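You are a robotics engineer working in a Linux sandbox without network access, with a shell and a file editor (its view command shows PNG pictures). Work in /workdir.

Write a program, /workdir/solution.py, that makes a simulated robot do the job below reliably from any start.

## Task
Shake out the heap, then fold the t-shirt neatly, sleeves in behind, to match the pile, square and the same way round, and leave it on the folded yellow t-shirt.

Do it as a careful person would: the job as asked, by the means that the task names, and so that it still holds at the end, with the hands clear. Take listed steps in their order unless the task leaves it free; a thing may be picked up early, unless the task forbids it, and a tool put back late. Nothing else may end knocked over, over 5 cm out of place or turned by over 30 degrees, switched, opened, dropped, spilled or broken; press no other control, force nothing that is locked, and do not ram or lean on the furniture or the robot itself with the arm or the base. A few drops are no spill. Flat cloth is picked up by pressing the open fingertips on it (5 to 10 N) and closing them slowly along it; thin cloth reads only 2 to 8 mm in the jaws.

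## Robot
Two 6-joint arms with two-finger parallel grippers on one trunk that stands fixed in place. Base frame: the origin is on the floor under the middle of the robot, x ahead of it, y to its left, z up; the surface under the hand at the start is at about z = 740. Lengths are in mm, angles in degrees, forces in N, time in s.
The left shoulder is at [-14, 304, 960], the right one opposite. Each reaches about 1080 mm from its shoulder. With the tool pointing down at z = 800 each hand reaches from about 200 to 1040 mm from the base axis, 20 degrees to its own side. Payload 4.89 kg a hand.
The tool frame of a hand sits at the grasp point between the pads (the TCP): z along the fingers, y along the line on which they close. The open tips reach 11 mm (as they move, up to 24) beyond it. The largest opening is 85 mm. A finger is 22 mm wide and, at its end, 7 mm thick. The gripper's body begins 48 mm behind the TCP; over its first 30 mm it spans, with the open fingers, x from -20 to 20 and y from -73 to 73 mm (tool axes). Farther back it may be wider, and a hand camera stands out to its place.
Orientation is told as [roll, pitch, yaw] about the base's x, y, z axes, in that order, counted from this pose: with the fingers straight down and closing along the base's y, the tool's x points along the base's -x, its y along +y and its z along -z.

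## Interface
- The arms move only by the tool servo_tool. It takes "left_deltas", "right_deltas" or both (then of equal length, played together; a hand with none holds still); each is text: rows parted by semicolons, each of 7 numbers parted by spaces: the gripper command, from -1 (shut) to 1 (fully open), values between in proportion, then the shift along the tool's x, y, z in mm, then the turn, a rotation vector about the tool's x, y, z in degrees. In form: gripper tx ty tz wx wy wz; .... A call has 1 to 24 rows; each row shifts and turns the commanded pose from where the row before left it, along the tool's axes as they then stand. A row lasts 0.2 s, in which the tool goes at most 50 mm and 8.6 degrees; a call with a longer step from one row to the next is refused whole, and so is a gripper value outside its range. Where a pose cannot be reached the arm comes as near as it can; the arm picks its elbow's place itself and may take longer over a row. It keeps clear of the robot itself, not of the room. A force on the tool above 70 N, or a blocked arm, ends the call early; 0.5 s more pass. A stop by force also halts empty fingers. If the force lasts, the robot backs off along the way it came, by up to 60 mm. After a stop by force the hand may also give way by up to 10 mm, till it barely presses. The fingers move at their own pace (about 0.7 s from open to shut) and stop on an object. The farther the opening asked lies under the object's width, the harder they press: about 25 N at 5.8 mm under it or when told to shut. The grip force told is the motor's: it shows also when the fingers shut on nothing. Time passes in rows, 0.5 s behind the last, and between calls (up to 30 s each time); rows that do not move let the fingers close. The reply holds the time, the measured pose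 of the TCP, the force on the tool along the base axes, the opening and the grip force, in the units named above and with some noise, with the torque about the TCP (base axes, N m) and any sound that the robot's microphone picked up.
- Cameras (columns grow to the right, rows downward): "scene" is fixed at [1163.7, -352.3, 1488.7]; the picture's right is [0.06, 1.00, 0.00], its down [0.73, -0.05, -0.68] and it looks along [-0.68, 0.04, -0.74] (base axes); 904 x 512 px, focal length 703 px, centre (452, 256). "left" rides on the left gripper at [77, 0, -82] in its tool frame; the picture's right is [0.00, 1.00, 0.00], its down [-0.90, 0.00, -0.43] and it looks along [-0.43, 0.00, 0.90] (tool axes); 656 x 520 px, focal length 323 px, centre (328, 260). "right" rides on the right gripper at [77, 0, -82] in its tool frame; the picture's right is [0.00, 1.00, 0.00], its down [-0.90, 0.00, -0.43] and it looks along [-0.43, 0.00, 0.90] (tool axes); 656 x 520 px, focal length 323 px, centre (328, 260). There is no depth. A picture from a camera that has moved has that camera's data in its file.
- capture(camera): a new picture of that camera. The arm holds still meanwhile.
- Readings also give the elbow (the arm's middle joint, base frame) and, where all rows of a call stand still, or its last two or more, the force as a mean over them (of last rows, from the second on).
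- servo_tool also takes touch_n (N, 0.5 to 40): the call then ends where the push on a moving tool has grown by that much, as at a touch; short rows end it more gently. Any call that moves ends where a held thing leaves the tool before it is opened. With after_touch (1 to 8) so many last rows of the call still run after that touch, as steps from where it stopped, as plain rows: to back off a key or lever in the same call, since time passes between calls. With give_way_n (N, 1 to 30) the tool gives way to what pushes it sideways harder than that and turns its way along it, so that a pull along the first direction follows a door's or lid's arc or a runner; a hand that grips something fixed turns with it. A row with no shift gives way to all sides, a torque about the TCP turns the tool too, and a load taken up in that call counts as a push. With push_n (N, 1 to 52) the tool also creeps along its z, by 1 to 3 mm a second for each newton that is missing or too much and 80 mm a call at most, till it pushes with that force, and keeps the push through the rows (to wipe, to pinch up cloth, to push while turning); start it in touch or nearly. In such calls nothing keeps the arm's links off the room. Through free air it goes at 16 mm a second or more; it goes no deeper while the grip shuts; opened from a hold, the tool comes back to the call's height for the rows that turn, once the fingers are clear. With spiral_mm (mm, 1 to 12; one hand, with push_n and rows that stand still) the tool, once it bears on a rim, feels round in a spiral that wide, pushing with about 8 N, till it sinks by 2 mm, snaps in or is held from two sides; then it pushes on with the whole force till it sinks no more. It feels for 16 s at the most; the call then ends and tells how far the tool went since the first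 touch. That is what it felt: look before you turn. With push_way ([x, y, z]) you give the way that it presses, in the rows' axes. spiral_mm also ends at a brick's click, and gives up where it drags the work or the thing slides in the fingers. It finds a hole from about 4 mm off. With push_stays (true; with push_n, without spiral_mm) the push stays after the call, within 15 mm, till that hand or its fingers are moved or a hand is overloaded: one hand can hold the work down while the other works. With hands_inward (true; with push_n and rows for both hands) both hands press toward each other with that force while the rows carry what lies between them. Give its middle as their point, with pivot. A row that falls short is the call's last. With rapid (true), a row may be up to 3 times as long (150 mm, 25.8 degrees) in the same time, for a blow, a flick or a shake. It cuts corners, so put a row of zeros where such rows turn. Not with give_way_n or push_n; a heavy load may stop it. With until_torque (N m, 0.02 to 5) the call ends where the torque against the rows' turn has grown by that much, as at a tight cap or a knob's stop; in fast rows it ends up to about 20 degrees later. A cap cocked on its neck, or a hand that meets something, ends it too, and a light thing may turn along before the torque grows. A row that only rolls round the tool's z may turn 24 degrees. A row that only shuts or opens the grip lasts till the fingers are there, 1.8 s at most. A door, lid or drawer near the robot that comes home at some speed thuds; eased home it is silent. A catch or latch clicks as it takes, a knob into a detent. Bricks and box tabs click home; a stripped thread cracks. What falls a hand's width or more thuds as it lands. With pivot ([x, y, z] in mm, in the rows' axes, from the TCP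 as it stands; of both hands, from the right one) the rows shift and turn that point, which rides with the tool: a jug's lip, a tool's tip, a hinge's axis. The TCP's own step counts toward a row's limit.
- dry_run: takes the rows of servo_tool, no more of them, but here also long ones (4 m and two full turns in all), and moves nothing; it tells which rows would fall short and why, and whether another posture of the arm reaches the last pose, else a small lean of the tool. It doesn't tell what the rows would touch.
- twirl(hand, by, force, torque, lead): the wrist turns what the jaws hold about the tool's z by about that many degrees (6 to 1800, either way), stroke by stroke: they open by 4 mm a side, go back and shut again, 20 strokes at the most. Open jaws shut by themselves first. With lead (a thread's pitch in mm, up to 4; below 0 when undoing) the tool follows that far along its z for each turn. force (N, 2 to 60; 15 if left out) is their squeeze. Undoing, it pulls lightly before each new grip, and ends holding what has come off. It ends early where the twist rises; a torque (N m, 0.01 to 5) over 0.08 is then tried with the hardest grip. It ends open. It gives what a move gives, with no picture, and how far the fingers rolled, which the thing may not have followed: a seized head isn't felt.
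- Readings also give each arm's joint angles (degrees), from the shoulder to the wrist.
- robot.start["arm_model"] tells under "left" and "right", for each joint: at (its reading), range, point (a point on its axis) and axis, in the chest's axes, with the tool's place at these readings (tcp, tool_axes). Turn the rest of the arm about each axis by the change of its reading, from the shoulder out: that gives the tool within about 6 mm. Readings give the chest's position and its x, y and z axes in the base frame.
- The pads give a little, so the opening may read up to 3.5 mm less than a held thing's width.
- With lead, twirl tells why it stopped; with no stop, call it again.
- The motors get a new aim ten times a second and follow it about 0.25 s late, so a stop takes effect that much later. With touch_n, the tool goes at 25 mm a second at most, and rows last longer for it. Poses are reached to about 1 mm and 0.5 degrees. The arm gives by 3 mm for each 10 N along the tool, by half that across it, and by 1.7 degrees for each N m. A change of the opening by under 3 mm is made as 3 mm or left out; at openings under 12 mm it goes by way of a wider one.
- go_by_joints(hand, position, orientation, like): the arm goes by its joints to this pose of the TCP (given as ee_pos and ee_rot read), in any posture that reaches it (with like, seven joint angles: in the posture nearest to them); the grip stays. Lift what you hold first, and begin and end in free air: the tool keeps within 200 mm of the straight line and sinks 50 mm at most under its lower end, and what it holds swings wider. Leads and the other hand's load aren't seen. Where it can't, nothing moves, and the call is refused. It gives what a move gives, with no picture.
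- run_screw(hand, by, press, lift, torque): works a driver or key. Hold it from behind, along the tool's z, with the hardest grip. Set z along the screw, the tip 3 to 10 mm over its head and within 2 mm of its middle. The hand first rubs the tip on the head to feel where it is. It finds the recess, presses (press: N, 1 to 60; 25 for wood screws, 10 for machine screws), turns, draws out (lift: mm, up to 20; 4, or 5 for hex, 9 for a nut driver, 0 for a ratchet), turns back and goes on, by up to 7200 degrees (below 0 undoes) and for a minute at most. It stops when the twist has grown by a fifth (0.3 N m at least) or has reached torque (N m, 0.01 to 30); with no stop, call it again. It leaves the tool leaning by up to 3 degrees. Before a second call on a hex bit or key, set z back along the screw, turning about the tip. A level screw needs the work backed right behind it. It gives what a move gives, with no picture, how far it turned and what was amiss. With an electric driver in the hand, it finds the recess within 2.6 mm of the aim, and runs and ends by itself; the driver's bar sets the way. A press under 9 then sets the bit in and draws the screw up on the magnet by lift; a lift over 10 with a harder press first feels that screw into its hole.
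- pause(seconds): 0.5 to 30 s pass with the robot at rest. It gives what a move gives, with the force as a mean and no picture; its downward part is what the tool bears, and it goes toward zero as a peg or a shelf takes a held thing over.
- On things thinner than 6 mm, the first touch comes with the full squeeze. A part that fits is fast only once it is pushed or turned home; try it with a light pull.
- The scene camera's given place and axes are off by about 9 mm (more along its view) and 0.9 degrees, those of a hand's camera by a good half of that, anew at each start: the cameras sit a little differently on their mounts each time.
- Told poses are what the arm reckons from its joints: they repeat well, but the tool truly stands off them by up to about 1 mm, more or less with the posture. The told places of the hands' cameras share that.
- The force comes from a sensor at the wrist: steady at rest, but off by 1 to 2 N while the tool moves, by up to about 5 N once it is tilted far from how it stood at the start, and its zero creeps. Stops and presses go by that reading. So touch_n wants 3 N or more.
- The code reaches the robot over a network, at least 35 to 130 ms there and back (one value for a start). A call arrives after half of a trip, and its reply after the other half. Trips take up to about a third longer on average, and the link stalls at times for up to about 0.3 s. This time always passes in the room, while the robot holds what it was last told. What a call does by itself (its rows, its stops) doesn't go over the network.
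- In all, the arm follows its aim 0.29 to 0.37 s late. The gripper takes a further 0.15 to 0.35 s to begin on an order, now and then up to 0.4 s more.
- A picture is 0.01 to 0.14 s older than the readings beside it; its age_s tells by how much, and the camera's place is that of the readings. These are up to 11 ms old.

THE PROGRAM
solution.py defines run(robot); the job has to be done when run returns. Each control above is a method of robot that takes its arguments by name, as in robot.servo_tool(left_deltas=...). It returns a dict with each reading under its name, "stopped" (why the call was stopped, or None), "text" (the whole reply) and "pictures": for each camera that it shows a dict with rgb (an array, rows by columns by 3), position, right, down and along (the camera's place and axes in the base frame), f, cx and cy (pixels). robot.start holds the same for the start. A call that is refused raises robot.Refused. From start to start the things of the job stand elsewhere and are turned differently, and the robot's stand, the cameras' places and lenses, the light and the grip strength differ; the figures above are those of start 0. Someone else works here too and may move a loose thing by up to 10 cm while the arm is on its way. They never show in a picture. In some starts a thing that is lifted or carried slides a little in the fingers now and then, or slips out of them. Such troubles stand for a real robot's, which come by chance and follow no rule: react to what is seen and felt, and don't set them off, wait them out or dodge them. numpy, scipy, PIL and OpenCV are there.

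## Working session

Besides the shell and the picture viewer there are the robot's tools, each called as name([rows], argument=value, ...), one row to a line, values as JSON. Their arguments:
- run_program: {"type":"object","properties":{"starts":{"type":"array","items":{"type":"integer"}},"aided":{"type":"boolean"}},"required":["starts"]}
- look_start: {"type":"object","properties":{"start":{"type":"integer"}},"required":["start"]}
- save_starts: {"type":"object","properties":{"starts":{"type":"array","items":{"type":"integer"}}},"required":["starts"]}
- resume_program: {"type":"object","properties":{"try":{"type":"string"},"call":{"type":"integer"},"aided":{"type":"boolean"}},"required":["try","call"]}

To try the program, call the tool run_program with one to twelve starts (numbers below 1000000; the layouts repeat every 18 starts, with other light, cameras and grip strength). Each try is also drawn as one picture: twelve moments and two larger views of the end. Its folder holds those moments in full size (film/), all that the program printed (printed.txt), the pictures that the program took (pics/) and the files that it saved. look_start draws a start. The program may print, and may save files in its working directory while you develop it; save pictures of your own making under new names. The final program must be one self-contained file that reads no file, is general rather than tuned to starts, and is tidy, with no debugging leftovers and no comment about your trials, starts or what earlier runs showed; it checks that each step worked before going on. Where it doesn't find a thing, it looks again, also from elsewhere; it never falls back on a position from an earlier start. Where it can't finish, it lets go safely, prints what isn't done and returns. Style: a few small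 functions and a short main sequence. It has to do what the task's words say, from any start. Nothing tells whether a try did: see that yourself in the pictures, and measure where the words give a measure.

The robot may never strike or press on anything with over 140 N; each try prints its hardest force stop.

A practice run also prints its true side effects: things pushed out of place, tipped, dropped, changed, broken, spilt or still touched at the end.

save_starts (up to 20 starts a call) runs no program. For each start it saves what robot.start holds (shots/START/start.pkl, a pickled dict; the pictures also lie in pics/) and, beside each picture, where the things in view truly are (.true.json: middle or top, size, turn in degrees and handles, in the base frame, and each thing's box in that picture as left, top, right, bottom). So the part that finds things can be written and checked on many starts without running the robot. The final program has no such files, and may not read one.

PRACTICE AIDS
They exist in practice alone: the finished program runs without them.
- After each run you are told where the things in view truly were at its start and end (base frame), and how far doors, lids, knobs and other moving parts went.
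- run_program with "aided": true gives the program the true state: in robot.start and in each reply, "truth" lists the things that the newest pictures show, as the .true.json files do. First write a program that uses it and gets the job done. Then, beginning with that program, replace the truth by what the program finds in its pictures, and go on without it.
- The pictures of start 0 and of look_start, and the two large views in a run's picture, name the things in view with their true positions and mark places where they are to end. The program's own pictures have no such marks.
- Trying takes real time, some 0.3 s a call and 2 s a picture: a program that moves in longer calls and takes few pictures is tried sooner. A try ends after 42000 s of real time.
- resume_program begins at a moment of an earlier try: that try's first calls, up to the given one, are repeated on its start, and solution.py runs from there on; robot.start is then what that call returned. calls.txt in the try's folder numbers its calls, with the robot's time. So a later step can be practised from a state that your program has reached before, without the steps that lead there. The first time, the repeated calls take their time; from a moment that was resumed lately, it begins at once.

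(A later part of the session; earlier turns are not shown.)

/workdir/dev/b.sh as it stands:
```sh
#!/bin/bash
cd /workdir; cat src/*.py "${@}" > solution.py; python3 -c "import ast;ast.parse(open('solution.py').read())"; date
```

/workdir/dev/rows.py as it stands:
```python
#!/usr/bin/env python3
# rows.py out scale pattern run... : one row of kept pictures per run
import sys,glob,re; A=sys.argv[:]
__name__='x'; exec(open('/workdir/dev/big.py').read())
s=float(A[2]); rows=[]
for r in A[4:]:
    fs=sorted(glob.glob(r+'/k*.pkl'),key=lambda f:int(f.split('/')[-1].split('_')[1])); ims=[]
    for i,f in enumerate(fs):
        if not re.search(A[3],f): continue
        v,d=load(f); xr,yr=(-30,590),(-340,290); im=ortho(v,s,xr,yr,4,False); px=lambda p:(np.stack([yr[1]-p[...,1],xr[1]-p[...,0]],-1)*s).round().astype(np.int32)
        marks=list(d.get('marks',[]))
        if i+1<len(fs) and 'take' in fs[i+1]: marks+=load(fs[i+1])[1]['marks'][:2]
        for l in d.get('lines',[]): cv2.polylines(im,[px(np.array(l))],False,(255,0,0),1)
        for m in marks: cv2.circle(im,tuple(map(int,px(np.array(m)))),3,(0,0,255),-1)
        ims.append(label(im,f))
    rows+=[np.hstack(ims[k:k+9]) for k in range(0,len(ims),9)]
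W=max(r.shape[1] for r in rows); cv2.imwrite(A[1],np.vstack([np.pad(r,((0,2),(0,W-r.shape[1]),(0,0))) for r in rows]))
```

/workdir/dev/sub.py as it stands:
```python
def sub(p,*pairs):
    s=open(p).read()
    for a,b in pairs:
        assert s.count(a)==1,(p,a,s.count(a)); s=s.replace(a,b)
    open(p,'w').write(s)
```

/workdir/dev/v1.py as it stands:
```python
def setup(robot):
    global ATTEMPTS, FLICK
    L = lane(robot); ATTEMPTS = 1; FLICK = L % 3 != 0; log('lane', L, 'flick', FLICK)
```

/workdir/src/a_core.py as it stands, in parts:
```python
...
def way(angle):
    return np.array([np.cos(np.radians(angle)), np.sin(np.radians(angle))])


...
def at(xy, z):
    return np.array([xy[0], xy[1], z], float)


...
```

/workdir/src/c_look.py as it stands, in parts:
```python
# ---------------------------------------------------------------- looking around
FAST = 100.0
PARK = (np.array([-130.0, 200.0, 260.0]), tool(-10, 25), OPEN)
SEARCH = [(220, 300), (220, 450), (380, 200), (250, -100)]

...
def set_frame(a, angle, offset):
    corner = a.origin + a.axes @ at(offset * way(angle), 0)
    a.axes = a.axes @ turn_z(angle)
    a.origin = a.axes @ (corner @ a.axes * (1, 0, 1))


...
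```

run_program(starts=[20,24,29,35], aided=true)

```text
start 20: the program ran to its end; ended at 33 s after 22 calls; force stops 0; side effects: none; picture: runs/017_start20/film.png
truly, at the start (base frame, mm): yellow pile top [854.0, -306.0, 791.0], turned -132.0 degrees; yellow printed t-shirt middle [602.0, -528.0, 770.0], its own corners (two of the hem, then the upper outer ends) [[547.0, -483.0, 742.0], [590.0, -518.0, 741.0], [556.0, -625.0, 741.0], [613.0, -432.0, 741.0]], the middle of its top edge [644.0, -608.0, 744.0], 20% lying open
truly, at the end (base frame, mm): yellow pile top [854.0, -306.0, 791.0], turned -132.0 degrees; yellow printed t-shirt middle [602.0, -528.0, 770.0], its own corners (two of the hem, then the upper outer ends) [[547.0, -483.0, 742.0], [590.0, -518.0, 741.0], [556.0, -625.0, 741.0], [613.0, -432.0, 741.0]], the middle of its top edge [644.0, -608.0, 744.0], 20% lying open
EXC Late()

start 24: the program ran to its end; ended at 32 s after 22 calls; force stops 0; side effects: none; picture: runs/017_start24/film.png
truly, at the start (base frame, mm): yellow pile top [870.0, -299.0, 791.0], turned -159.0 degrees; yellow printed t-shirt middle [572.0, -533.0, 770.0], its own corners (two of the hem, then the upper outer ends) [[627.0, -577.0, 742.0], [584.0, -543.0, 741.0], [618.0, -435.0, 741.0], [561.0, -629.0, 741.0]], the middle of its top edge [529.0, -453.0, 744.0], 20% lying open
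truly, at the end (base frame, mm): yellow pile top [870.0, -299.0, 791.0], turned -159.0 degrees; yellow printed t-shirt middle [572.0, -533.0, 770.0], its own corners (two of the hem, then the upper outer ends) [[627.0, -577.0, 742.0], [584.0, -543.0, 741.0], [618.0, -435.0, 741.0], [561.0, -629.0, 741.0]], the middle of its top edge [529.0, -453.0, 744.0], 20% lying open
EXC Late()

start 29: the program ran to its end; ended at 29 s after 22 calls; force stops 0; side effects: none; picture: runs/017_start29/film.png
truly, at the start (base frame, mm): yellow pile top [856.0, -297.0, 791.0], turned -130.0 degrees; yellow printed t-shirt middle [602.0, -528.0, 770.0], its own corners (two of the hem, then the upper outer ends) [[546.0, -483.0, 742.0], [590.0, -518.0, 741.0], [556.0, -625.0, 741.0], [613.0, -432.0, 741.0]], the middle of its top edge [644.0, -608.0, 744.0], 20% lying open
truly, at the end (base frame, mm): yellow pile top [856.0, -297.0, 791.0], turned -130.0 degrees; yellow printed t-shirt middle [602.0, -528.0, 770.0], its own corners (two of the hem, then the upper outer ends) [[546.0, -483.0, 742.0], [590.0, -518.0, 741.0], [556.0, -625.0, 741.0], [613.0, -432.0, 741.0]], the middle of its top edge [644.0, -608.0, 744.0], 20% lying open
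EXC Late()

start 35: the program ran to its end; ended at 33 s after 22 calls; force stops 0; side effects: none; picture: runs/017_start35/film.png
truly, at the start (base frame, mm): yellow pile top [871.0, -308.0, 791.0], turned -146.0 degrees; yellow printed t-shirt middle [572.0, -533.0, 770.0], its own corners (two of the hem, then the upper outer ends) [[627.0, -577.0, 742.0], [584.0, -543.0, 741.0], [618.0, -435.0, 741.0], [561.0, -629.0, 741.0]], the middle of its top edge [529.0, -453.0, 744.0], 20% lying open
truly, at the end (base frame, mm): yellow pile top [871.0, -308.0, 791.0], turned -146.0 degrees; yellow printed t-shirt middle [572.0, -533.0, 770.0], its own corners (two of the hem, then the upper outer ends) [[627.0, -577.0, 742.0], [584.0, -543.0, 741.0], [618.0, -435.0, 741.0], [561.0, -629.0, 741.0]], the middle of its top edge [529.0, -453.0, 744.0], 20% lying open
EXC Late()
```

```bash
cd /workdir; for s in 20 24 29 35; do echo == $s; grep -v "TRUE\|File\|^  *[a-z_]*(\|raise\|Trace\|^    " runs/017_start$s/log.txt | cut -c1-190; done
```

```text
== 20
look find_table #2 t=1.6 wall=2 | l [561. -11. 330.] F[0.  0.  0.1] w85.1 | r [ 504. -581.  340.] F[ 0.  -0.2 -0.7] w85.1
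look find_table #3 t=1.6 wall=2 | l [-180.  389.  330.] F[0.  0.  0.1] w85.1 | r [183. -54. 340.] F[ 0.1 -0.1 -0.7] w85.1
look centre_lens #5 t=5.0 wall=5 | l [-130.  200.  260.] F[-0.4 -0.4  0.8] w85.1 | r [220.  -9. 420.] F[-0.5 -0.4 -1.1] w85.1
look centre_lens #7 t=8.3 wall=7 | l [-130.  200.  259.] F[ 0.1 -0.1  0.9] w85.1 | r [220. 116. 420.] F[ 0.4 -0.6  0.6] w85.1
look find_table #8 t=8.3 wall=8 | l [-130.  200.  259.] F[ 0.1 -0.1  0.9] w85.1 | r [220. 116. 420.] F[ 0.4 -0.6  0.6] w85.1
felt (array([380.,   2.]), 30, -30) -0.3219860862215391
FRAME -45.10000000000001 [579.   -0.  739.7] lens [ 1.2 -1.1 -0.3]
look find_pile #13 t=17.6 wall=15 | l [-130.  199.  260.] F[0.2 0.1 0.8] w85.1 | r [220. 237. 399.] F[-0.6 -0.4 -0.8] w85.1
look find_pile #15 t=19.0 wall=16 | l [-130.  200.  261.] F[-0.4 -0.6  0.4] w85.1 | r [234. 324. 401.] F[-0.5 -0.4 -0.3] w85.1
STACK ['see_pile', 'find_pile', 'run'] [234.8 385.6] 3.6 [180.6 221.6] out 2 print 1012.0 [  0.6 -46.2]
felt (array([234.8, 385.6]), 110, 0) 46.09999999999998
look find_pile #20 t=29.3 wall=26 | l [-129.  200.  260.] F[-0.2 -0.2  1.1] w85.1 | r [236. 324. 399.] F[-0.4 -0.6 -0.5] w85.1
STACK ['see_pile', 'find_pile', 'run'] [234.6 384.2] 4.5 [183.2 223.7] out 2 print 1048.0 [ -0.7 -48.8]
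look spread    #22 t=32.4 wall=29 | l [-130.  200.  260.] F[-0.2  0.4  0.9] w85.1 | r [300. -87. 480.] F[-0.7 -0.1 -0.6] w85.1
SHIRT A28 hem0.0 side0.0 top0.67    
yellow pile [240.6 388.9  51.3] -132.0
yellow printed t-shirt [219.9  53.7  30.3] None
<run_path>.Late

== 24
look find_table #2 t=1.1 wall=1 | l [468. -77. 320.] F[-0.2  0.2  0. ] w85.1 | r [ 448. -656.  340.] F[-0.2 -0.4 -0.7] w85.1
look find_table #3 t=1.1 wall=2 | l [-195.  277.  320.] F[-0.3 -0.   0. ] w85.1 | r [ 200. -147.  340.] F[ 0.1 -0.4 -0.7] w85.1
look centre_lens #5 t=4.3 wall=4 | l [-130.  200.  260.] F[-0.1  0.1  0.4] w85.1 | r [205. -30. 420.] F[ 0.3 -1.1  0. ] w85.1
look centre_lens #7 t=7.5 wall=7 | l [-130.  200.  260.] F[ 0.  -0.3  0.3] w85.1 | r [205.  94. 420.] F[-0.1 -0.3  0.2] w85.1
look find_table #8 t=7.5 wall=7 | l [-130.  200.  260.] F[ 0.  -0.3  0.3] w85.1 | r [205.  94. 420.] F[-0.1 -0.3  0.2] w85.1
felt (array([374., -18.]), 30, -30) -0.3219860862215427
FRAME -45.400000000000006 [579.   -0.  739.7] lens [-3.   1.8  0.5]
look find_pile #13 t=17.5 wall=15 | l [-130.  200.  260.] F[ 0.  -0.1  0.4] w85.1 | r [220. 237. 402.] F[-0.1 -0.4 -0.2] w85.1
look find_pile #15 t=19.9 wall=17 | l [-130.  200.  260.] F[ 0.1 -0.1  0.2] w85.1 | r [241. 345. 400.] F[-0.2 -0.5 -0.3] w85.1
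STACK ['see_pile', 'find_pile', 'run'] [239.8 407.5] -21.8 [183.1 225.1] out 2 print 1032.0 [ -1.3 -49.2]
felt (array([239.8, 407.5]), 110, 0) 49.899999999999935
look find_pile #20 t=29.1 wall=25 | l [-130.  200.  260.] F[-0.1  0.1  0.2] w85.1 | r [241. 345. 399.] F[-0.6 -0.6 -0.3] w84.8
STACK ['see_pile', 'find_pile', 'run'] [239.8 407.5] -21.8 [183.1 225.1] out 2 print 1004.0 [ -1.2 -47.3]
look spread    #22 t=32.1 wall=28 | l [-131.  201.  260.] F[-0.1 -0.5  0.4] w85.1 | r [301. -86. 480.] F[-0.1 -0.4  0.1] w84.8
SHIRT A29 hem0.0 side0.0 top0.78    
yellow pile [244.8 409.5  51.3] -159.0
yellow printed t-shirt [202.2  33.   30.3] None
<run_path>.Late

== 29
look find_table #2 t=1.6 wall=2 | l [560. -36. 316.] F[-0.1  0.1  0. ] w85.2 | r [ 534. -554.  381.] F[-0.2 -0.2 -0.1] w85.2
look find_table #3 t=1.6 wall=2 | l [-159.  370.  316.] F[-0.1 -0.   0. ] w85.2 | r [189. -15. 381.] F[ 0.  -0.3 -0.1] w85.2
look centre_lens #5 t=4.8 wall=5 | l [-130.  200.  260.] F[-1.   1.1  0.5] w85.2 | r [221. -12. 420.] F[-0.2 -0.6  0. ] w85.2
look centre_lens #7 t=8.0 wall=7 | l [-130.  200.  260.] F[-1.   1.4  0.4] w85.2 | r [221. 112. 420.] F[ 0.4  0.4 -0.3] w85.2
look find_table #8 t=8.0 wall=8 | l [-130.  200.  260.] F[-1.   1.4  0.4] w85.2 | r [221. 112. 420.] F[ 0.4  0.4 -0.3] w85.2
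felt (array([384.,   2.]), 30, -30) -0.7219860862215199
FRAME -44.800000000000004 [575.   -0.  739.3] lens [2.5 0.9 0.2]
look find_pile #13 t=16.9 wall=14 | l [-130.  200.  260.] F[-1.3  0.9  1.5] w85.2 | r [219. 238. 399.] F[-0.3 -1.  -0.2] w84.8
look find_pile #15 t=18.2 wall=16 | l [-130.  200.  260.] F[-0.7  1.4  0.8] w85.2 | r [234. 328. 400.] F[-0.7 -0.3  0.1] w84.8
STACK ['see_pile', 'find_pile', 'run'] [236.  388.5] 5.4 [184.3 226.4] out 2 print 1024.0 [ -0.2 -48.2]
felt (array([236. , 388.5]), 110, 0) 49.49999999999996
look find_pile #20 t=26.5 wall=23 | l [-130.  200.  260.] F[-1.3  0.7  1.5] w85.2 | r [236. 326. 400.] F[-0.1 -0.6 -0.1] w85.2
STACK ['see_pile', 'find_pile', 'run'] [236.3 388.6] 6.0 [184.6 227.2] out 2 print 1056.0 [ -0.8 -48.4]
look spread    #22 t=28.7 wall=25 | l [-130.  200.  260.] F[-0.8  0.9  0.8] w85.2 | r [301. -87. 480.] F[-0.1 -0.5 -0.2] w85.2
SHIRT A29 hem0.0 side0.0 top0.67    
yellow pile [241.7 392.4  51.7] -130.0
yellow printed t-shirt [224.2  49.5  30.7] None
<run_path>.Late

== 35
look find_table #2 t=1.5 wall=2 | l [468. -83. 295.] F[-0.1  0.   0.1] w85.3 | r [ 484. -578.  340.] F[ 0.2 -0.6 -1. ] w85.3
look find_table #3 t=1.5 wall=2 | l [-187.  272.  295.] F[-0.1 -0.1  0.1] w85.3 | r [175. -67. 340.] F[ 0.6 -0.3 -1. ] w85.3
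look centre_lens #5 t=4.8 wall=5 | l [-130.  200.  260.] F[ 0.3 -0.1  0.7] w85.3 | r [206. -36. 420.] F[ 0.1  0.4 -0.4] w85.3
look centre_lens #7 t=8.1 wall=7 | l [-130.  200.  260.] F[ 0.1 -0.3 -0.1] w85.3 | r [206.  88. 420.] F[ 0.4 -0.9 -1.4] w85.3
look find_table #8 t=8.1 wall=8 | l [-130.  200.  260.] F[ 0.1 -0.3 -0.1] w85.3 | r [206.  88. 420.] F[ 0.4 -0.9 -1.4] w85.3
felt (array([378., -14.]), 30, -30) -0.12198608622149365
FRAME -45.00000000000001 [577.    0.  739.9] lens [2.3 7.4 1.9]
look find_pile #13 t=17.3 wall=15 | l [-130.  200.  260.] F[-0.1  0.5  0.2] w85.3 | r [219. 238. 400.] F[ 0.5 -0.4 -0.4] w85.3
look find_pile #15 t=19.7 wall=17 | l [-130.  200.  260.] F[ 0.7 -1.   0.7] w85.3 | r [249. 334. 400.] F[-0.1  0.4 -0.7] w85.3
STACK ['see_pile', 'find_pile', 'run'] [249.9 395.4] -9.5 [184.1 226.2] out 2 print 1060.0 [ -0.9 -48.7]
felt (array([249.9, 395.4]), 110, 0) 49.399999999999935
look find_pile #20 t=30.8 wall=27 | l [-130.  202.  260.] F[ 0.1 -0.6  1.1] w85.3 | r [250. 335. 399.] F[ 0.2 -0.1 -0.2] w84.7
STACK ['see_pile', 'find_pile', 'run'] [250.6 395.4] -8.9 [184.1 226.5] out 2 print 1116.0 [ -1.  -49.7]
look spread    #22 t=33.1 wall=29 | l [-131.  199.  260.] F[ 0.4 -0.1  0.1] w85.3 | r [300. -87. 480.] F[ 0.6  0.1 -1.4] w84.7
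SHIRT A29 hem0.0 side0.0 top0.78    
yellow pile [256.7 398.1  51.1] -146.0
yellow printed t-shirt [204.4  27.6  30.1] None
<run_path>.Late
```

```bash
cd /workdir && python3 - <<'E'
exec(open('dev/sub.py').read())
sub('src/c_look.py',("at(offset * way(angle), 0)","at((offset + RIM) * way(angle), 0)"),("FAST = 100.0\n","FAST = 100.0\nRIM = 5.0  # the table's rounded edge\n"))
E
dev/b.sh dev/hook.py dev/v1.py
```

```text
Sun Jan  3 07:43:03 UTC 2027
```

run_program(starts=[0,1,2,3,4,5,6,7,11,12,15,17], aided=true)

```text
start 0: the program ran to its end; ended at 336 s after 175 calls; force stops 0; side effects: kid tee is still touched; picture: runs/018_start0/film.png
truly, at the start (base frame, mm): yellow pile top [809.0, -281.0, 791.0], turned -128.0 degrees; yellow printed t-shirt middle [572.0, -533.0, 770.0], its own corners (two of the hem, then the upper outer ends) [[627.0, -577.0, 742.0], [584.0, -543.0, 741.0], [618.0, -435.0, 741.0], [561.0, -629.0, 741.0]], the middle of its top edge [529.0, -453.0, 744.0], 20% lying open; folded yellow t-shirt middle [802.0, -282.0, 780.0], turned -127.0 degrees
truly, at the end (base frame, mm): yellow pile top [809.0, -281.0, 791.0], turned -128.0 degrees; yellow printed t-shirt middle [542.0, -596.0, 748.0], its own corners (two of the hem, then the upper outer ends) [[377.0, -698.0, 760.0], [352.0, -681.0, 755.0], [564.0, -521.0, 772.0], [686.0, -655.0, 741.0]], the middle of its top edge [691.0, -469.0, 742.0], 61% lying open; folded yellow t-shirt middle [802.0, -282.0, 780.0], turned -127.0 degrees; folded yellow t-shirt middle [817.0, -283.0, 759.0], turned -130.0 degrees; stock board middle [809.0, -281.0, 744.0], turned -128.0 degrees
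The t-shirt is not neatly folded on the pile: a pose was out of reach

start 1: the program ran to its end; ended at 359 s after 201 calls; force stops 0; side effects: none; picture: runs/018_start1/film.png
truly, at the start (base frame, mm): yellow pile top [831.0, -301.0, 791.0], turned -126.0 degrees; yellow printed t-shirt middle [572.0, -533.0, 770.0], its own corners (two of the hem, then the upper outer ends) [[627.0, -577.0, 742.0], [584.0, -543.0, 741.0], [618.0, -435.0, 741.0], [561.0, -629.0, 741.0]], the middle of its top edge [529.0, -453.0, 744.0], 20% lying open
truly, at the end (base frame, mm): yellow pile top [831.0, -301.0, 791.0], turned -126.0 degrees; yellow printed t-shirt middle [803.0, -278.0, 806.0], its own corners (two of the hem, then the upper outer ends) [[895.0, -290.0, 798.0], [809.0, -348.0, 793.0], [854.0, -293.0, 798.0], [830.0, -285.0, 802.0]], the middle of its top edge [921.0, -343.0, 792.0], 31% lying open; folded yellow t-shirt middle [824.0, -302.0, 780.0], turned -125.0 degrees; folded yellow t-shirt middle [840.0, -301.0, 759.0], turned -127.0 degrees; stock board middle [831.0, -301.0, 744.0], turned -126.0 degrees
The t-shirt is not neatly folded on the pile: the t-shirt does not lie square on the pile

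start 2: the program ran to its end; ended at 291 s after 144 calls; force stops 0; side effects: none; picture: runs/018_start2/film.png
truly, at the start (base frame, mm): yellow pile top [853.0, -306.0, 791.0], turned -132.0 degrees; yellow printed t-shirt middle [602.0, -528.0, 770.0], its own corners (two of the hem, then the upper outer ends) [[546.0, -483.0, 742.0], [590.0, -518.0, 741.0], [556.0, -625.0, 741.0], [613.0, -432.0, 741.0]], the middle of its top edge [644.0, -608.0, 744.0], 20% lying open
truly, at the end (base frame, mm): yellow pile top [853.0, -306.0, 791.0], turned -132.0 degrees; yellow printed t-shirt middle [449.0, -709.0, 763.0], its own corners (two of the hem, then the upper outer ends) [[323.0, -619.0, 770.0], [528.0, -808.0, 807.0], [544.0, -858.0, 742.0], [324.0, -605.0, 748.0]], the middle of its top edge [445.0, -719.0, 742.0], 26% lying open
EXC Late()

start 3: the program ran to its end; ended at 197 s after 113 calls; force stops 0; side effects: none; picture: runs/018_start3/film.png
truly, at the start (base frame, mm): yellow pile top [831.0, -298.0, 791.0], turned -147.0 degrees; yellow printed t-shirt middle [572.0, -533.0, 770.0], its own corners (two of the hem, then the upper outer ends) [[627.0, -577.0, 742.0], [584.0, -543.0, 741.0], [618.0, -435.0, 741.0], [561.0, -629.0, 741.0]], the middle of its top edge [529.0, -453.0, 744.0], 20% lying open
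truly, at the end (base frame, mm): yellow pile top [831.0, -298.0, 791.0], turned -147.0 degrees; yellow printed t-shirt middle [517.0, -595.0, 745.0], its own corners (two of the hem, then the upper outer ends) [[461.0, -838.0, 750.0], [288.0, -630.0, 749.0], [452.0, -388.0, 741.0], [698.0, -654.0, 741.0]], the middle of its top edge [670.0, -473.0, 743.0], 90% lying open; folded yellow t-shirt middle [825.0, -296.0, 780.0], turned -146.0 degrees
The t-shirt is not neatly folded on the pile: the fingers got no hold of the cloth

start 4: the program ran to its end; ended at 252 s after 132 calls; force stops 0; side effects: none; picture: runs/018_start4/film.png
truly, at the start (base frame, mm): yellow pile top [811.0, -295.0, 791.0], turned -128.0 degrees; yellow printed t-shirt middle [602.0, -528.0, 770.0], its own corners (two of the hem, then the upper outer ends) [[546.0, -483.0, 742.0], [590.0, -518.0, 741.0], [556.0, -625.0, 741.0], [613.0, -432.0, 741.0]], the middle of its top edge [644.0, -608.0, 744.0], 20% lying open
truly, at the end (base frame, mm): yellow pile top [811.0, -295.0, 791.0], turned -128.0 degrees; yellow printed t-shirt middle [539.0, -581.0, 748.0], its own corners (two of the hem, then the upper outer ends) [[378.0, -721.0, 758.0], [354.0, -686.0, 756.0], [603.0, -495.0, 754.0], [722.0, -682.0, 750.0]], the middle of its top edge [673.0, -433.0, 742.0], 60% lying open; folded yellow t-shirt middle [804.0, -295.0, 780.0], turned -127.0 degrees; folded yellow t-shirt middle [819.0, -296.0, 759.0], turned -130.0 degrees; stock board middle [811.0, -295.0, 744.0], turned -128.0 degrees
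The t-shirt is not neatly folded on the pile: a pose was out of reach

start 5: the program ran to its end; ended at 350 s after 184 calls; force stops 0; side effects: kid tee is still touched; picture: runs/018_start5/film.png
truly, at the start (base frame, mm): yellow pile top [834.0, -291.0, 791.0], turned -115.0 degrees; yellow printed t-shirt middle [572.0, -533.0, 770.0], its own corners (two of the hem, then the upper outer ends) [[627.0, -577.0, 742.0], [584.0, -543.0, 741.0], [618.0, -435.0, 741.0], [561.0, -629.0, 741.0]], the middle of its top edge [529.0, -453.0, 744.0], 20% lying open
truly, at the end (base frame, mm): yellow pile top [835.0, -291.0, 791.0], turned -115.0 degrees; yellow printed t-shirt middle [525.0, -588.0, 748.0], its own corners (two of the hem, then the upper outer ends) [[369.0, -708.0, 755.0], [352.0, -675.0, 749.0], [572.0, -519.0, 761.0], [670.0, -650.0, 741.0]], the middle of its top edge [670.0, -460.0, 742.0], 62% lying open; folded yellow t-shirt middle [828.0, -293.0, 780.0], turned -114.0 degrees
The t-shirt is not neatly folded on the pile: a pose was out of reach

start 6: the program ran to its end; ended at 311 s after 154 calls; force stops 0; side effects: none; picture: runs/018_start6/film.png
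truly, at the start (base frame, mm): yellow pile top [870.0, -299.0, 791.0], turned -159.0 degrees; yellow printed t-shirt middle [572.0, -533.0, 770.0], its own corners (two of the hem, then the upper outer ends) [[627.0, -577.0, 742.0], [584.0, -543.0, 741.0], [618.0, -435.0, 741.0], [561.0, -629.0, 741.0]], the middle of its top edge [529.0, -453.0, 744.0], 20% lying open
truly, at the end (base frame, mm): yellow pile top [870.0, -299.0, 791.0], turned -159.0 degrees; yellow printed t-shirt middle [573.0, -567.0, 747.0], its own corners (two of the hem, then the upper outer ends) [[610.0, -367.0, 747.0], [790.0, -590.0, 769.0], [607.0, -786.0, 743.0], [371.0, -463.0, 741.0]], the middle of its top edge [423.0, -699.0, 742.0], 78% lying open
EXC Late()

start 7: the program ran to its end; ended at 271 s after 141 calls; force stops 0; side effects: none; picture: runs/018_start7/film.png
truly, at the start (base frame, mm): yellow pile top [842.0, -306.0, 791.0], turned -152.0 degrees; yellow printed t-shirt middle [572.0, -533.0, 770.0], its own corners (two of the hem, then the upper outer ends) [[627.0, -577.0, 742.0], [584.0, -543.0, 741.0], [618.0, -436.0, 741.0], [561.0, -629.0, 741.0]], the middle of its top edge [529.0, -453.0, 744.0], 20% lying open
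truly, at the end (base frame, mm): yellow pile top [842.0, -306.0, 791.0], turned -152.0 degrees; yellow printed t-shirt middle [541.0, -610.0, 751.0], its own corners (two of the hem, then the upper outer ends) [[543.0, -850.0, 763.0], [568.0, -748.0, 771.0], [635.0, -424.0, 741.0], [540.0, -738.0, 741.0]], the middle of its top edge [630.0, -513.0, 746.0], 35% lying open; folded yellow t-shirt middle [835.0, -303.0, 780.0], turned -151.0 degrees
EXC Late()

start 11: the program ran to its end; ended at 278 s after 141 calls; force stops 0; side effects: none; picture: runs/018_start11/film.png
truly, at the start (base frame, mm): yellow pile top [856.0, -297.0, 791.0], turned -130.0 degrees; yellow printed t-shirt middle [602.0, -528.0, 770.0], its own corners (two of the hem, then the upper outer ends) [[546.0, -483.0, 742.0], [590.0, -518.0, 741.0], [556.0, -625.0, 741.0], [613.0, -432.0, 741.0]], the middle of its top edge [644.0, -608.0, 744.0], 20% lying open
truly, at the end (base frame, mm): yellow pile top [856.0, -297.0, 791.0], turned -130.0 degrees; yellow printed t-shirt middle [618.0, -659.0, 747.0], its own corners (two of the hem, then the upper outer ends) [[770.0, -881.0, 748.0], [641.0, -707.0, 742.0], [698.0, -450.0, 741.0], [443.0, -813.0, 747.0]], the middle of its top edge [477.0, -552.0, 742.0], 66% lying open
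EXC Late()

start 12: the program ran to its end; ended at 264 s after 128 calls; force stops 0; side effects: none; picture: runs/018_start12/film.png
truly, at the start (base frame, mm): yellow pile top [880.0, -293.0, 791.0], turned -148.0 degrees; yellow printed t-shirt middle [572.0, -533.0, 770.0], its own corners (two of the hem, then the upper outer ends) [[627.0, -577.0, 742.0], [584.0, -543.0, 741.0], [618.0, -435.0, 741.0], [561.0, -629.0, 741.0]], the middle of its top edge [529.0, -453.0, 744.0], 20% lying open
truly, at the end (base frame, mm): yellow pile top [880.0, -293.0, 791.0], turned -148.0 degrees; yellow printed t-shirt middle [597.0, -596.0, 747.0], its own corners (two of the hem, then the upper outer ends) [[600.0, -372.0, 753.0], [786.0, -597.0, 748.0], [675.0, -798.0, 751.0], [361.0, -511.0, 746.0]], the middle of its top edge [468.0, -743.0, 742.0], 78% lying open
EXC Late()

start 15: the program ran to its end; ended at 272 s after 132 calls; force stops 0; side effects: none; picture: runs/018_start15/film.png
truly, at the start (base frame, mm): yellow pile top [855.0, -288.0, 791.0], turned -115.0 degrees; yellow printed t-shirt middle [572.0, -533.0, 770.0], its own corners (two of the hem, then the upper outer ends) [[627.0, -577.0, 742.0], [584.0, -543.0, 741.0], [618.0, -436.0, 741.0], [561.0, -629.0, 741.0]], the middle of its top edge [529.0, -453.0, 744.0], 20% lying open
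truly, at the end (base frame, mm): yellow pile top [855.0, -288.0, 791.0], turned -115.0 degrees; yellow printed t-shirt middle [659.0, -664.0, 746.0], its own corners (two of the hem, then the upper outer ends) [[650.0, -386.0, 751.0], [542.0, -601.0, 741.0], [716.0, -883.0, 748.0], [466.0, -640.0, 746.0]], the middle of its top edge [646.0, -832.0, 743.0], 57% lying open
EXC Late()

start 17: the program ran to its end; ended at 308 s after 154 calls; force stops 0; side effects: none; picture: runs/018_start17/film.png
truly, at the start (base frame, mm): yellow pile top [871.0, -308.0, 791.0], turned -146.0 degrees; yellow printed t-shirt middle [572.0, -533.0, 770.0], its own corners (two of the hem, then the upper outer ends) [[627.0, -577.0, 742.0], [584.0, -543.0, 741.0], [618.0, -435.0, 741.0], [561.0, -629.0, 741.0]], the middle of its top edge [529.0, -453.0, 744.0], 20% lying open
truly, at the end (base frame, mm): yellow pile top [871.0, -308.0, 791.0], turned -146.0 degrees; yellow printed t-shirt middle [538.0, -587.0, 744.0], its own corners (two of the hem, then the upper outer ends) [[459.0, -850.0, 748.0], [272.0, -600.0, 742.0], [501.0, -362.0, 741.0], [715.0, -662.0, 741.0]], the middle of its top edge [695.0, -469.0, 743.0], 94% lying open
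The t-shirt is not neatly folded on the pile: the fingers got no hold of the cloth
```

```bash
cd /workdir; for s in 0 1 2 3 4 5 6 7 11 12 15 17; do echo == $s; grep "TROUBLE\|SHIRT\|^   #\|taut\|^lay\|lane" runs/018_start$s/log.txt | cut -c1-170 | sed 's/| l.*w\([0-9.]*\) | r.*w\([0-9.]*\)$/ w \1 \2/'; done | head -330
```

```text
== 0
lane 0 flick False
SHIRT A29 hem0.0 side0.0 top0.78    
SHIRT A52 hem0.0 side0.0 top0.00    
   #34 servo_tool ['hooked', 'pinch', 'hooked'] rows 2 took 3.1  
SHIRT A56 hem0.0 side0.0 top0.00    
   #45 servo_tool ['hooked', 'pinch', 'hooked'] rows 2 took 5.9  
taut 477       #48 t=91.9 wall=839  w 3.8 4.8
lay ((-10, -80), (110, 175), 355, False)
SHIRT A47 hem0.0 side0.0 top0.28    
SHIRT A61 hem0.0 side0.0 top0.83    
   #68 servo_tool ['hooked', 'pinch', 'hooked'] rows 2 took 3.1  
taut 504       #71 t=139.7 wall=1538  w 3.8 3.5
lay ((-10, -80), (110, 175), 355, False)
SHIRT A72 hem0.0 side0.0 top0.89    
SHIRT A43 hem0.0 side0.0 top0.00    
   #89 servo_tool ['hooked', 'pinch', 'hooked'] rows 2 took 5.8  
SHIRT A60 hem0.0 side0.0 top0.00    
SHIRT A63 hem0.0 side0.0 top0.44    
   #109 servo_tool ['hooked', 'pinch', 'hooked'] rows 2 took 3.0  
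taut 512       #112 t=226.1 wall=2326  w 3.5 3.5
lay ((-10, -80), (110, 175), 355, False)
SHIRT A102 hem0.0 side0.0 top1.00 UP  NECK 
   #123 servo_tool ['hooked', 'pinch', 'hooked'] rows 2 took 5.9  
taut 505       #126 t=253.8 wall=2570  w 2.9 4.5
lay ((-10, -80), (110, 175), 355, False)
SHIRT A101 hem0.9 side0.9 top0.00  HEM  
   #137 servo_tool ['hooked', 'pinch', 'hooked'] rows 2 took 5.9  
taut 289       #140 t=285.2 wall=2770  w 3.2 3.8
lay ((96, 190), (47, -185), 425, False)
   #143 servo_tool ['hooked', 'release', 'lay'] rows 1 took 2.7  
SHIRT A139 hem0.9 side1.0 top1.00  HEM NECK FLAT
SHIRT A139 hem0.8 side1.0 top1.00  HEM NECK FLAT
   #174 servo_tool ['hooked', 'fold_over', 'hooked'] rows 5 took 1.4  right hand out of reach, approached as far as the arm can: row 4 (row 4: the arm would meet the robo
   #175 servo_tool ['hooked', 'must', 'look_down'] rows 6 took 0.9  right hand out of reach, approached as far as the arm can: row 1 (row 1: the arm would meet the robot'
TROUBLE Trouble a pose was out of reach ['must', 'look_down', 'see_shirt', 'see_again']
== 1
lane 1 flick True
SHIRT A28 hem0.0 side0.0 top0.78    
SHIRT A22 hem0.0 side0.0 top0.72    
   #34 servo_tool ['hooked', 'pinch', 'hooked'] rows 2 took 3.0  
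SHIRT A50 hem0.0 side0.0 top0.89    
   #45 servo_tool ['hooked', 'pinch', 'hooked'] rows 2 took 5.9  
taut 478       #48 t=93.8 wall=959  w 4.9 4.6
lay ((-10, -80), (110, 175), 355, False)
SHIRT A79 hem0.0 side0.0 top0.67   NECK 
   #57 servo_tool ['hooked', 'pinch', 'hooked'] rows 2 took 2.9  
SHIRT A96 hem0.0 side0.0 top0.78   NECK 
   #67 servo_tool ['hooked', 'pinch', 'hooked'] rows 2 took 2.9  
taut 458       #70 t=133.3 wall=1402  w 1.9 4.6
lay ((-10, -80), (110, 175), 355, False)
SHIRT A98 hem0.9 side0.8 top0.00  HEM  
   #81 servo_tool ['hooked', 'pinch', 'hooked'] rows 2 took 5.9  
taut 303       #84 t=162.5 wall=1715  w 2.7 3.4
lay ((96, 190), (47, -185), 450, True)
SHIRT A133 hem0.9 side1.0 top0.61 UP HEM NECK FLAT
   #93 servo_tool ['hooked', 'pinch', 'hooked'] rows 2 took 3.5  
SHIRT A120 hem0.8 side0.4 top0.00 UP HEM  
   #103 servo_tool ['hooked', 'pinch', 'hooked'] rows 2 took 5.9  
taut 303       #106 t=206.1 wall=2041  w 2.3 4.2
lay ((47, -190), (98, 180), 450, True)
SHIRT A125 hem0.0 side0.8 top0.89   NECK FLAT
SHIRT A126 hem0.0 side0.8 top0.89   NECK FLAT
   #162 servo_tool ['hooked', 'pinch', 'hooked'] rows 2 took 6.0  
   #173 servo_tool ['hooked', 'pinch', 'hooked'] rows 2 took 3.3  
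TROUBLE Trouble the t-shirt does not lie square on the pile ['attempt', 'keep_trying', 'run', 'run']
== 2
lane 2 flick True
SHIRT A28 hem0.0 side0.0 top0.67    
   #25 servo_tool ['hooked', 'pinch', 'hooked'] rows 2 took 3.3  
SHIRT A60 hem0.0 side0.0 top0.00 UP   
   #34 servo_tool ['hooked', 'pinch', 'hooked'] rows 2 took 5.9  
SHIRT A60 hem0.0 side0.0 top0.00 UP   
   #45 servo_tool ['hooked', 'pinch', 'hooked'] rows 2 took 6.0  
taut 514       #48 t=96.8 wall=863  w 3.6 3.2
lay ((-10, -80), (110, 175), 355, False)
SHIRT A98 hem0.0 side0.0 top1.00   NECK 
   #59 servo_tool ['hooked', 'pinch', 'hooked'] rows 2 took 3.1  
taut 491       #62 t=123.4 wall=1163  w 3.2 3.2
lay ((-10, -80), (110, 175), 355, False)
SHIRT A95 hem0.9 side0.8 top0.00  HEM  
   #71 servo_tool ['hooked', 'pinch', 'hooked'] rows 2 took 5.9  
SHIRT A89 hem0.6 side0.0 top0.00    
   #81 servo_tool ['hooked', 'pinch', 'hooked'] rows 2 took 2.9  
taut 302       #84 t=172.1 wall=1636  w 3.6 5.1
lay ((96, 190), (47, -185), 450, True)
SHIRT A119 hem0.0 side0.7 top1.00 UP  NECK 
   #95 servo_tool ['hooked', 'pinch', 'hooked'] rows 2 took 5.9  
taut 409       #98 t=200.9 wall=1939  w 3.2 6.5
lay ((-10, -80), (110, 175), 355, False)
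SHIRT A119 hem0.0 side0.7 top1.00 UP  NECK 
   #109 servo_tool ['hooked', 'pinch', 'hooked'] rows 2 took 3.2  
taut 433       #112 t=230.1 wall=2272  w 3.6 6.1
lay ((-10, -80), (110, 175), 355, False)
SHIRT A98 hem0.9 side0.8 top0.00 UP HEM  
   #121 servo_tool ['hooked', 'pinch', 'hooked'] rows 2 took 5.9  
SHIRT A92 hem0.8 side0.7 top0.00 UP HEM  
   #131 servo_tool ['hooked', 'pinch', 'hooked'] rows 2 took 5.9  
taut 301       #134 t=280.8 wall=2687  w 2.5 4.0
lay ((47, -190), (98, 180), 450, True)
   #135 DRY left hand would fall short: row 1 (row 1: joint 3 at its end (1 is at the shoulder); short by 3.0 mm and 1.0 degrees; no clear posture reaches the last pose f
   #136 DRY left hand would fall short: row 1 (row 1: joint 3 at its end (1 is at the shoulder); short by 14.0 mm and 3.0 degrees; no clear posture reaches the last pose 
   #137 DRY left hand would fall short: row 1 (row 1: joint 3 at its end (1 is at the shoulder); short by 23.0 mm and 5.0 degrees; no clear posture reaches the last pose 
   #138 DRY left hand would fall short: row 1 (row 1: joint 3 at its end (1 is at the shoulder); short by 29.0 mm and 7.0 degrees; no clear posture reaches the last pose 
   #139 servo_tool ['hooked', 'must', 'lay'] rows 9 took 2.2  left hand out of reach, approached as far as the arm can: row 2 (row 2: joint 3 at its end (1 is at the shou
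TROUBLE Trouble a pose was out of reach ['must', 'lay', 'lay_by_hem', 'spread']
SHIRT A37 hem0.0 side0.0 top0.67    
== 3
lane 3 flick False
SHIRT A28 hem0.0 side0.0 top0.78    
   #28 servo_tool ['hooked', 'release', 'shake_out'] rows 1 took 2.7  
SHIRT A36 hem0.0 side0.0 top0.78    
SHIRT A52 hem0.0 side0.0 top0.56    
taut 505       #48 t=85.7 wall=828  w 5.5 3.9
lay ((-10, -80), (110, 175), 355, False)
SHIRT A93 hem0.0 side0.0 top0.94 UP  NECK 
   #59 servo_tool ['hooked', 'pinch', 'hooked'] rows 2 took 5.9  
taut 502       #62 t=114.4 wall=1195  w 3.9 3.9
lay ((-10, -80), (110, 175), 355, False)
SHIRT A99 hem0.8 side0.8 top0.00  HEM  
   #71 servo_tool ['hooked', 'pinch', 'hooked'] rows 2 took 3.1  
SHIRT A97 hem0.6 side0.8 top0.00  HEM  
   #81 servo_tool ['hooked', 'pinch', 'hooked'] rows 2 took 5.9  
taut 290       #84 t=156.8 wall=1633  w 3.5 5.9
lay ((96, 190), (47, -185), 425, False)
SHIRT A129 hem0.0 side0.8 top1.00   NECK FLAT
SHIRT A130 hem0.0 side0.8 top1.00   NECK FLAT
TROUBLE Missed the fingers closed on nothing ['pinch', 'fold_over', 'fold_flap', 'until_gripped']
TROUBLE Missed the fingers closed on nothing ['pinch', 'fold_over', 'fold_flap', 'until_gripped']
TROUBLE Missed the fingers closed on nothing ['pinch', 'fold_over', 'fold_flap', 'until_gripped']
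TROUBLE Trouble the fingers got no hold of the cloth ['until_gripped', 'fold', 'attempt', 'keep_trying']
== 4
lane 4 flick True
SHIRT A28 hem0.0 side0.0 top0.67    
   #25 servo_tool ['hooked', 'pinch', 'hooked'] rows 2 took 5.9  
SHIRT A55 hem0.0 side0.0 top0.22    
   #36 servo_tool ['hooked', 'pinch', 'hooked'] rows 2 took 6.0  
taut 524       #39 t=76.7 wall=541  w 4.0 4.8
lay ((-10, -80), (110, 175), 355, False)
SHIRT A100 hem0.0 side0.0 top1.00 UP  NECK 
   #50 servo_tool ['hooked', 'pinch', 'hooked'] rows 2 took 3.1  
taut 505       #53 t=105.6 wall=907  w 3.1 3.1
lay ((-10, -80), (110, 175), 355, False)
SHIRT A102 hem0.9 side0.8 top0.00  HEM  
   #62 servo_tool ['hooked', 'pinch', 'hooked'] rows 2 took 5.9  
SHIRT A101 hem0.6 side1.0 top0.00  HEM  
   #72 servo_tool ['hooked', 'pinch', 'hooked'] rows 2 took 5.9  
taut 293       #75 t=154.6 wall=1388  w 4.8 4.3
lay ((96, 190), (47, -185), 450, True)
SHIRT A134 hem1.0 side1.0 top0.39  HEM  
   #84 servo_tool ['hooked', 'pinch', 'hooked'] rows 2 took 5.9  
SHIRT A127 hem0.0 side0.7 top0.50    FLAT
   #94 servo_tool ['hooked', 'pinch', 'hooked'] rows 2 took 3.3  
taut 284       #97 t=198.2 wall=1740  w 3.1 4.3
lay ((96, 190), (47, -185), 450, True)
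SHIRT A136 hem0.9 side1.0 top0.67  HEM NECK FLAT
SHIRT A137 hem0.9 side1.0 top0.67  HEM NECK FLAT
   #131 servo_tool ['hooked', 'fold_over', 'hooked'] rows 4 took 1.3  right hand out of reach, approached as far as the arm can: row 3 (row 3: the arm would meet the robo
   #132 servo_tool ['hooked', 'must', 'look_down'] rows 6 took 0.9  right hand out of reach, approached as far as the arm can: row 1 (row 1: the arm would meet the robot'
TROUBLE Trouble a pose was out of reach ['must', 'look_down', 'see_shirt', 'see_again']
== 5
lane 5 flick True
SHIRT A29 hem0.0 side0.0 top0.72    
   #28 servo_tool ['hooked', 'release', 'shake_out'] rows 1 took 2.8  
SHIRT A25 hem0.0 side0.0 top0.72    
   #34 servo_tool ['hooked', 'pinch', 'hooked'] rows 2 took 3.0  
SHIRT A62 hem0.0 side0.0 top0.50    
   #45 servo_tool ['hooked', 'pinch', 'hooked'] rows 2 took 3.2  
taut 508       #48 t=88.6 wall=845  w 5.5 3.2
lay ((-10, -80), (110, 175), 355, False)
SHIRT A104 hem0.0 side0.1 top0.89   NECK 
   #57 servo_tool ['hooked', 'pinch', 'hooked'] rows 2 took 3.6  
SHIRT A103 hem0.0 side0.1 top0.44    
taut 534       #70 t=129.1 wall=1246  w 2.0 3.2
lay ((-10, -80), (110, 175), 355, False)
SHIRT A102 hem1.0 side0.8 top0.00  HEM  
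   #81 servo_tool ['hooked', 'pinch', 'hooked'] rows 2 took 6.0  
   #83 servo_tool ['hooked', 'stretch_and_shake', 'hooked'] rows 7 took 2.9 STOP stopped in row 7 (left hand): the held thing left the tool; the commanded pose is now the
taut 310       #84 t=158.8 wall=1708  w 0.0 4.1
lay ((96, 190), (47, -185), 450, True)
SHIRT A47 hem0.0 side0.0 top0.00 UP   
SHIRT A59 hem0.0 side0.0 top0.61    
   #104 servo_tool ['hooked', 'pinch', 'hooked'] rows 2 took 6.0  
taut 536       #107 t=208.0 wall=2177  w 3.2 4.9
lay ((-10, -80), (110, 175), 355, False)
SHIRT A77 hem0.0 side0.0 top0.83 UP  NECK 
   #116 servo_tool ['hooked', 'pinch', 'hooked'] rows 2 took 3.6  
SHIRT A78 hem0.0 side0.0 top0.89 UP  NECK 
   #126 servo_tool ['hooked', 'pinch', 'hooked'] rows 2 took 6.0  
taut 473       #129 t=254.9 wall=2578  w 4.9 3.5
lay ((-10, -80), (110, 175), 355, False)
SHIRT A104 hem0.9 side0.9 top0.00  HEM  
   #140 servo_tool ['hooked', 'pinch', 'hooked'] rows 2 took 6.0  
taut 294       #143 t=283.9 wall=2786  w 4.1 4.3
lay ((96, 190), (47, -185), 450, True)
SHIRT A134 hem0.9 side0.9 top0.83  HEM NECK FLAT
SHIRT A136 hem0.9 side0.9 top0.89  HEM NECK FLAT
   #183 servo_tool ['hooked', 'fold_over', 'hooked'] rows 4 took 1.2  right hand out of reach, approached as far as the arm can: row 2 (row 2: the arm would meet the robo
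   #184 servo_tool ['hooked', 'must', 'look_down'] rows 6 took 1.0  right hand out of reach, approached as far as the arm can: row 1 (row 1: the arm would meet the robot'
TROUBLE Trouble a pose was out of reach ['must', 'look_down', 'see_shirt', 'see_again']
== 6
lane 6 flick False
SHIRT A28 hem0.0 side0.0 top0.78    
   #25 servo_tool ['hooked', 'pinch', 'hooked'] rows 2 took 3.1  
   #28 servo_tool ['hooked', 'release', 'shake_out'] rows 1 took 3.0  
SHIRT A28 hem0.0 side0.0 top0.72    
   #34 servo_tool ['hooked', 'pinch', 'hooked'] rows 2 took 5.9  
SHIRT A55 hem0.0 side0.0 top0.89    
   #45 servo_tool ['hooked', 'pinch', 'hooked'] rows 2 took 5.9  
taut 494       #48 t=94.9 wall=985  w 5.5 4.5
lay ((-10, -80), (110, 175), 355, False)
SHIRT A99 hem0.0 side0.0 top0.94   NECK 
   #59 servo_tool ['hooked', 'pinch', 'hooked'] rows 2 took 3.7  
taut 490       #62 t=123.0 wall=1303  w 2.5 3.2
lay ((-10, -80), (110, 175), 355, False)
SHIRT A98 hem0.9 side0.8 top0.00  HEM  
   #73 servo_tool ['hooked', 'pinch', 'hooked'] rows 2 took 5.9  
taut 296       #76 t=150.6 wall=1613  w 2.8 2.8
lay ((96, 190), (47, -185), 425, False)
SHIRT A131 hem0.9 side0.9 top0.50 UP HEM  FLAT
   #85 servo_tool ['hooked', 'pinch', 'hooked'] rows 2 took 5.9  
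SHIRT A119 hem0.0 side0.2 top0.94 UP  NECK 
   #95 servo_tool ['hooked', 'pinch', 'hooked'] rows 2 took 5.9  
taut 275       #98 t=198.5 wall=2008  w 2.8 4.0
lay ((47, -190), (98, 180), 450, True)
SHIRT A120 hem0.0 side0.6 top0.61   NECK 
   #109 servo_tool ['hooked', 'pinch', 'hooked'] rows 2 took 2.9  
taut 424       #112 t=225.4 wall=2283  w 3.2 4.8
lay ((-10, -80), (110, 175), 355, False)
SHIRT A95 hem0.9 side0.7 top0.00  HEM  
   #123 servo_tool ['hooked', 'pinch', 'hooked'] rows 2 took 5.9  
taut 299       #126 t=255.9 wall=2542  w 2.8 2.8
lay ((96, 190), (47, -185), 425, False)
SHIRT A129 hem1.0 side1.0 top0.17 UP HEM  
   #135 servo_tool ['hooked', 'pinch', 'hooked'] rows 2 took 5.9  
SHIRT A116 hem0.9 side0.1 top0.00 UP HEM  
   #145 servo_tool ['hooked', 'pinch', 'hooked'] rows 2 took 3.5  
taut 289       #148 t=301.7 wall=2801  w 2.8 3.2
lay ((47, -190), (98, 180), 450, True)
SHIRT A116 hem0.0 side0.1 top0.22    
== 7
lane 7 flick True
SHIRT A28 hem0.0 side0.0 top0.72    
   #25 servo_tool ['hooked', 'pinch', 'hooked'] rows 2 took 4.0  
   #28 servo_tool ['hooked', 'release', 'shake_out'] rows 1 took 3.2  
SHIRT A26 hem0.0 side0.0 top0.61    
SHIRT A41 hem0.0 side0.0 top0.67    
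taut 513       #48 t=88.3 wall=873  w 4.1 4.1
lay ((-10, -80), (110, 175), 355, False)
SHIRT A86 hem0.0 side0.0 top0.94   NECK 
   #57 servo_tool ['hooked', 'pinch', 'hooked'] rows 2 took 5.9  
SHIRT A85 hem0.0 side0.0 top0.94   NECK 
taut 458       #70 t=133.3 wall=1364  w 1.7 6.5
lay ((-10, -80), (110, 175), 355, False)
SHIRT A104 hem0.9 side0.8 top0.00 UP HEM  
   #81 servo_tool ['hooked', 'pinch', 'hooked'] rows 2 took 3.1  
taut 289       #84 t=159.2 wall=1643  w 3.6 4.1
lay ((47, -190), (98, 180), 450, True)
SHIRT A111 hem1.0 side0.3 top0.00  HEM  
   #95 servo_tool ['hooked', 'pinch', 'hooked'] rows 2 took 3.1  
taut 283       #98 t=185.1 wall=1875  w 5.3 4.1
lay ((47, -190), (98, 180), 450, True)
SHIRT A120 hem0.0 side0.9 top0.67   NECK 
taut 487       #112 t=211.5 wall=2137  w 2.9 4.3
lay ((-10, -80), (110, 175), 355, False)
SHIRT A98 hem1.0 side0.9 top0.00  HEM  
   #123 servo_tool ['hooked', 'pinch', 'hooked'] rows 2 took 5.9  
taut 307       #126 t=240.4 wall=2441  w 4.1 6.0
lay ((96, 190), (47, -185), 450, True)
SHIRT A129 hem0.0 side0.9 top0.17 UP   
   #135 servo_tool ['hooked', 'pinch', 'hooked'] rows 2 took 5.9  
SHIRT A50 hem0.0 side0.0 top0.00    
== 11
lane 11 flick True
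SHIRT A29 hem0.0 side0.0 top0.61    
   #25 servo_tool ['hooked', 'pinch', 'hooked'] rows 2 took 3.3  
SHIRT A55 hem0.0 side0.0 top0.83    
SHIRT A57 hem0.0 side0.0 top0.00    
   #45 servo_tool ['hooked', 'pinch', 'hooked'] rows 2 took 3.3  
taut 526       #48 t=88.1 wall=644  w 2.4 3.7
lay ((-10, -80), (110, 175), 355, False)
SHIRT A90 hem0.0 side0.0 top0.94   NECK 
   #59 servo_tool ['hooked', 'pinch', 'hooked'] rows 2 took 3.5  
taut 516       #62 t=115.5 wall=997  w 2.7 3.1
lay ((-10, -80), (110, 175), 355, False)
SHIRT A102 hem0.9 side0.9 top0.00  HEM  
   #73 servo_tool ['hooked', 'pinch', 'hooked'] rows 2 took 5.9  
taut 295       #76 t=144.5 wall=1317  w 2.4 3.1
lay ((96, 190), (47, -185), 450, True)
SHIRT A133 hem0.9 side1.0 top0.11 UP HEM  
   #85 servo_tool ['hooked', 'pinch', 'hooked'] rows 2 took 5.9  
SHIRT A120 hem0.0 side0.5 top0.00 UP   
   #95 servo_tool ['hooked', 'pinch', 'hooked'] rows 2 took 6.0  
taut 301       #98 t=190.6 wall=1730  w 2.4 4.8
lay ((47, -190), (98, 180), 450, True)
SHIRT A107 hem0.0 side0.3 top0.61   NECK 
   #109 servo_tool ['hooked', 'pinch', 'hooked'] rows 2 took 6.0  
taut 396       #112 t=218.1 wall=1997  w 2.7 2.7
lay ((-10, -80), (110, 175), 355, False)
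SHIRT A63 hem0.6 side0.3 top0.00    
SHIRT A52 hem0.0 side0.0 top0.33    
   #132 servo_tool ['hooked', 'pinch', 'hooked'] rows 2 took 5.9  
taut 523       #135 t=268.6 wall=2454  w 2.4 3.1
lay ((-10, -80), (110, 175), 355, False)
SHIRT A99 hem0.0 side0.0 top0.94 UP  NECK 
== 12
lane 12 flick False
SHIRT A29 hem0.0 side0.0 top0.78    
   #25 servo_tool ['hooked', 'pinch', 'hooked'] rows 2 took 3.8  
   #28 servo_tool ['hooked', 'release', 'shake_out'] rows 1 took 3.7  
SHIRT A19 hem0.0 side0.0 top0.50    
SHIRT A45 hem0.0 side0.0 top0.00    
   #43 servo_tool ['hooked', 'pinch', 'hooked'] rows 2 took 5.9  
SHIRT A46 hem0.0 side0.0 top0.00    
   #52 servo_tool ['hooked', 'pinch', 'hooked'] rows 2 took 2.9  
SHIRT A61 hem0.0 side0.0 top0.00    
   #63 servo_tool ['hooked', 'pinch', 'hooked'] rows 2 took 5.9  
taut 512       #66 t=138.7 wall=1547  w 3.9 4.3
lay ((-10, -80), (110, 175), 355, False)
   #69 servo_tool ['hooked', 'release', 'lay'] rows 1 took 2.8  
SHIRT A87 hem0.0 side0.0 top1.00   NECK 
   #77 servo_tool ['hooked', 'pinch', 'hooked'] rows 2 took 6.0  
taut 465       #80 t=169.9 wall=1890  w 2.3 5.1
lay ((-10, -80), (110, 175), 355, False)
SHIRT A97 hem0.5 side0.9 top0.00  HEM  
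   #91 servo_tool ['hooked', 'pinch', 'hooked'] rows 2 took 5.9  
taut 288       #94 t=199.8 wall=2213  w 2.3 4.3
lay ((96, 190), (47, -185), 425, False)
SHIRT A130 hem0.0 side0.9 top0.78 UP  NECK FLAT
   #105 servo_tool ['hooked', 'pinch', 'hooked'] rows 2 took 3.3  
```

```bash
cd /workdir && python3 dev/rows.py dev/v.png 0.3 "spread|take" runs/018_start{0,1,2,3,4,5} && python3 dev/rows.py dev/v2.png 0.3 "spread|take" runs/018_start{6,7,11,12,15,17}
```

```text
(no output)
```

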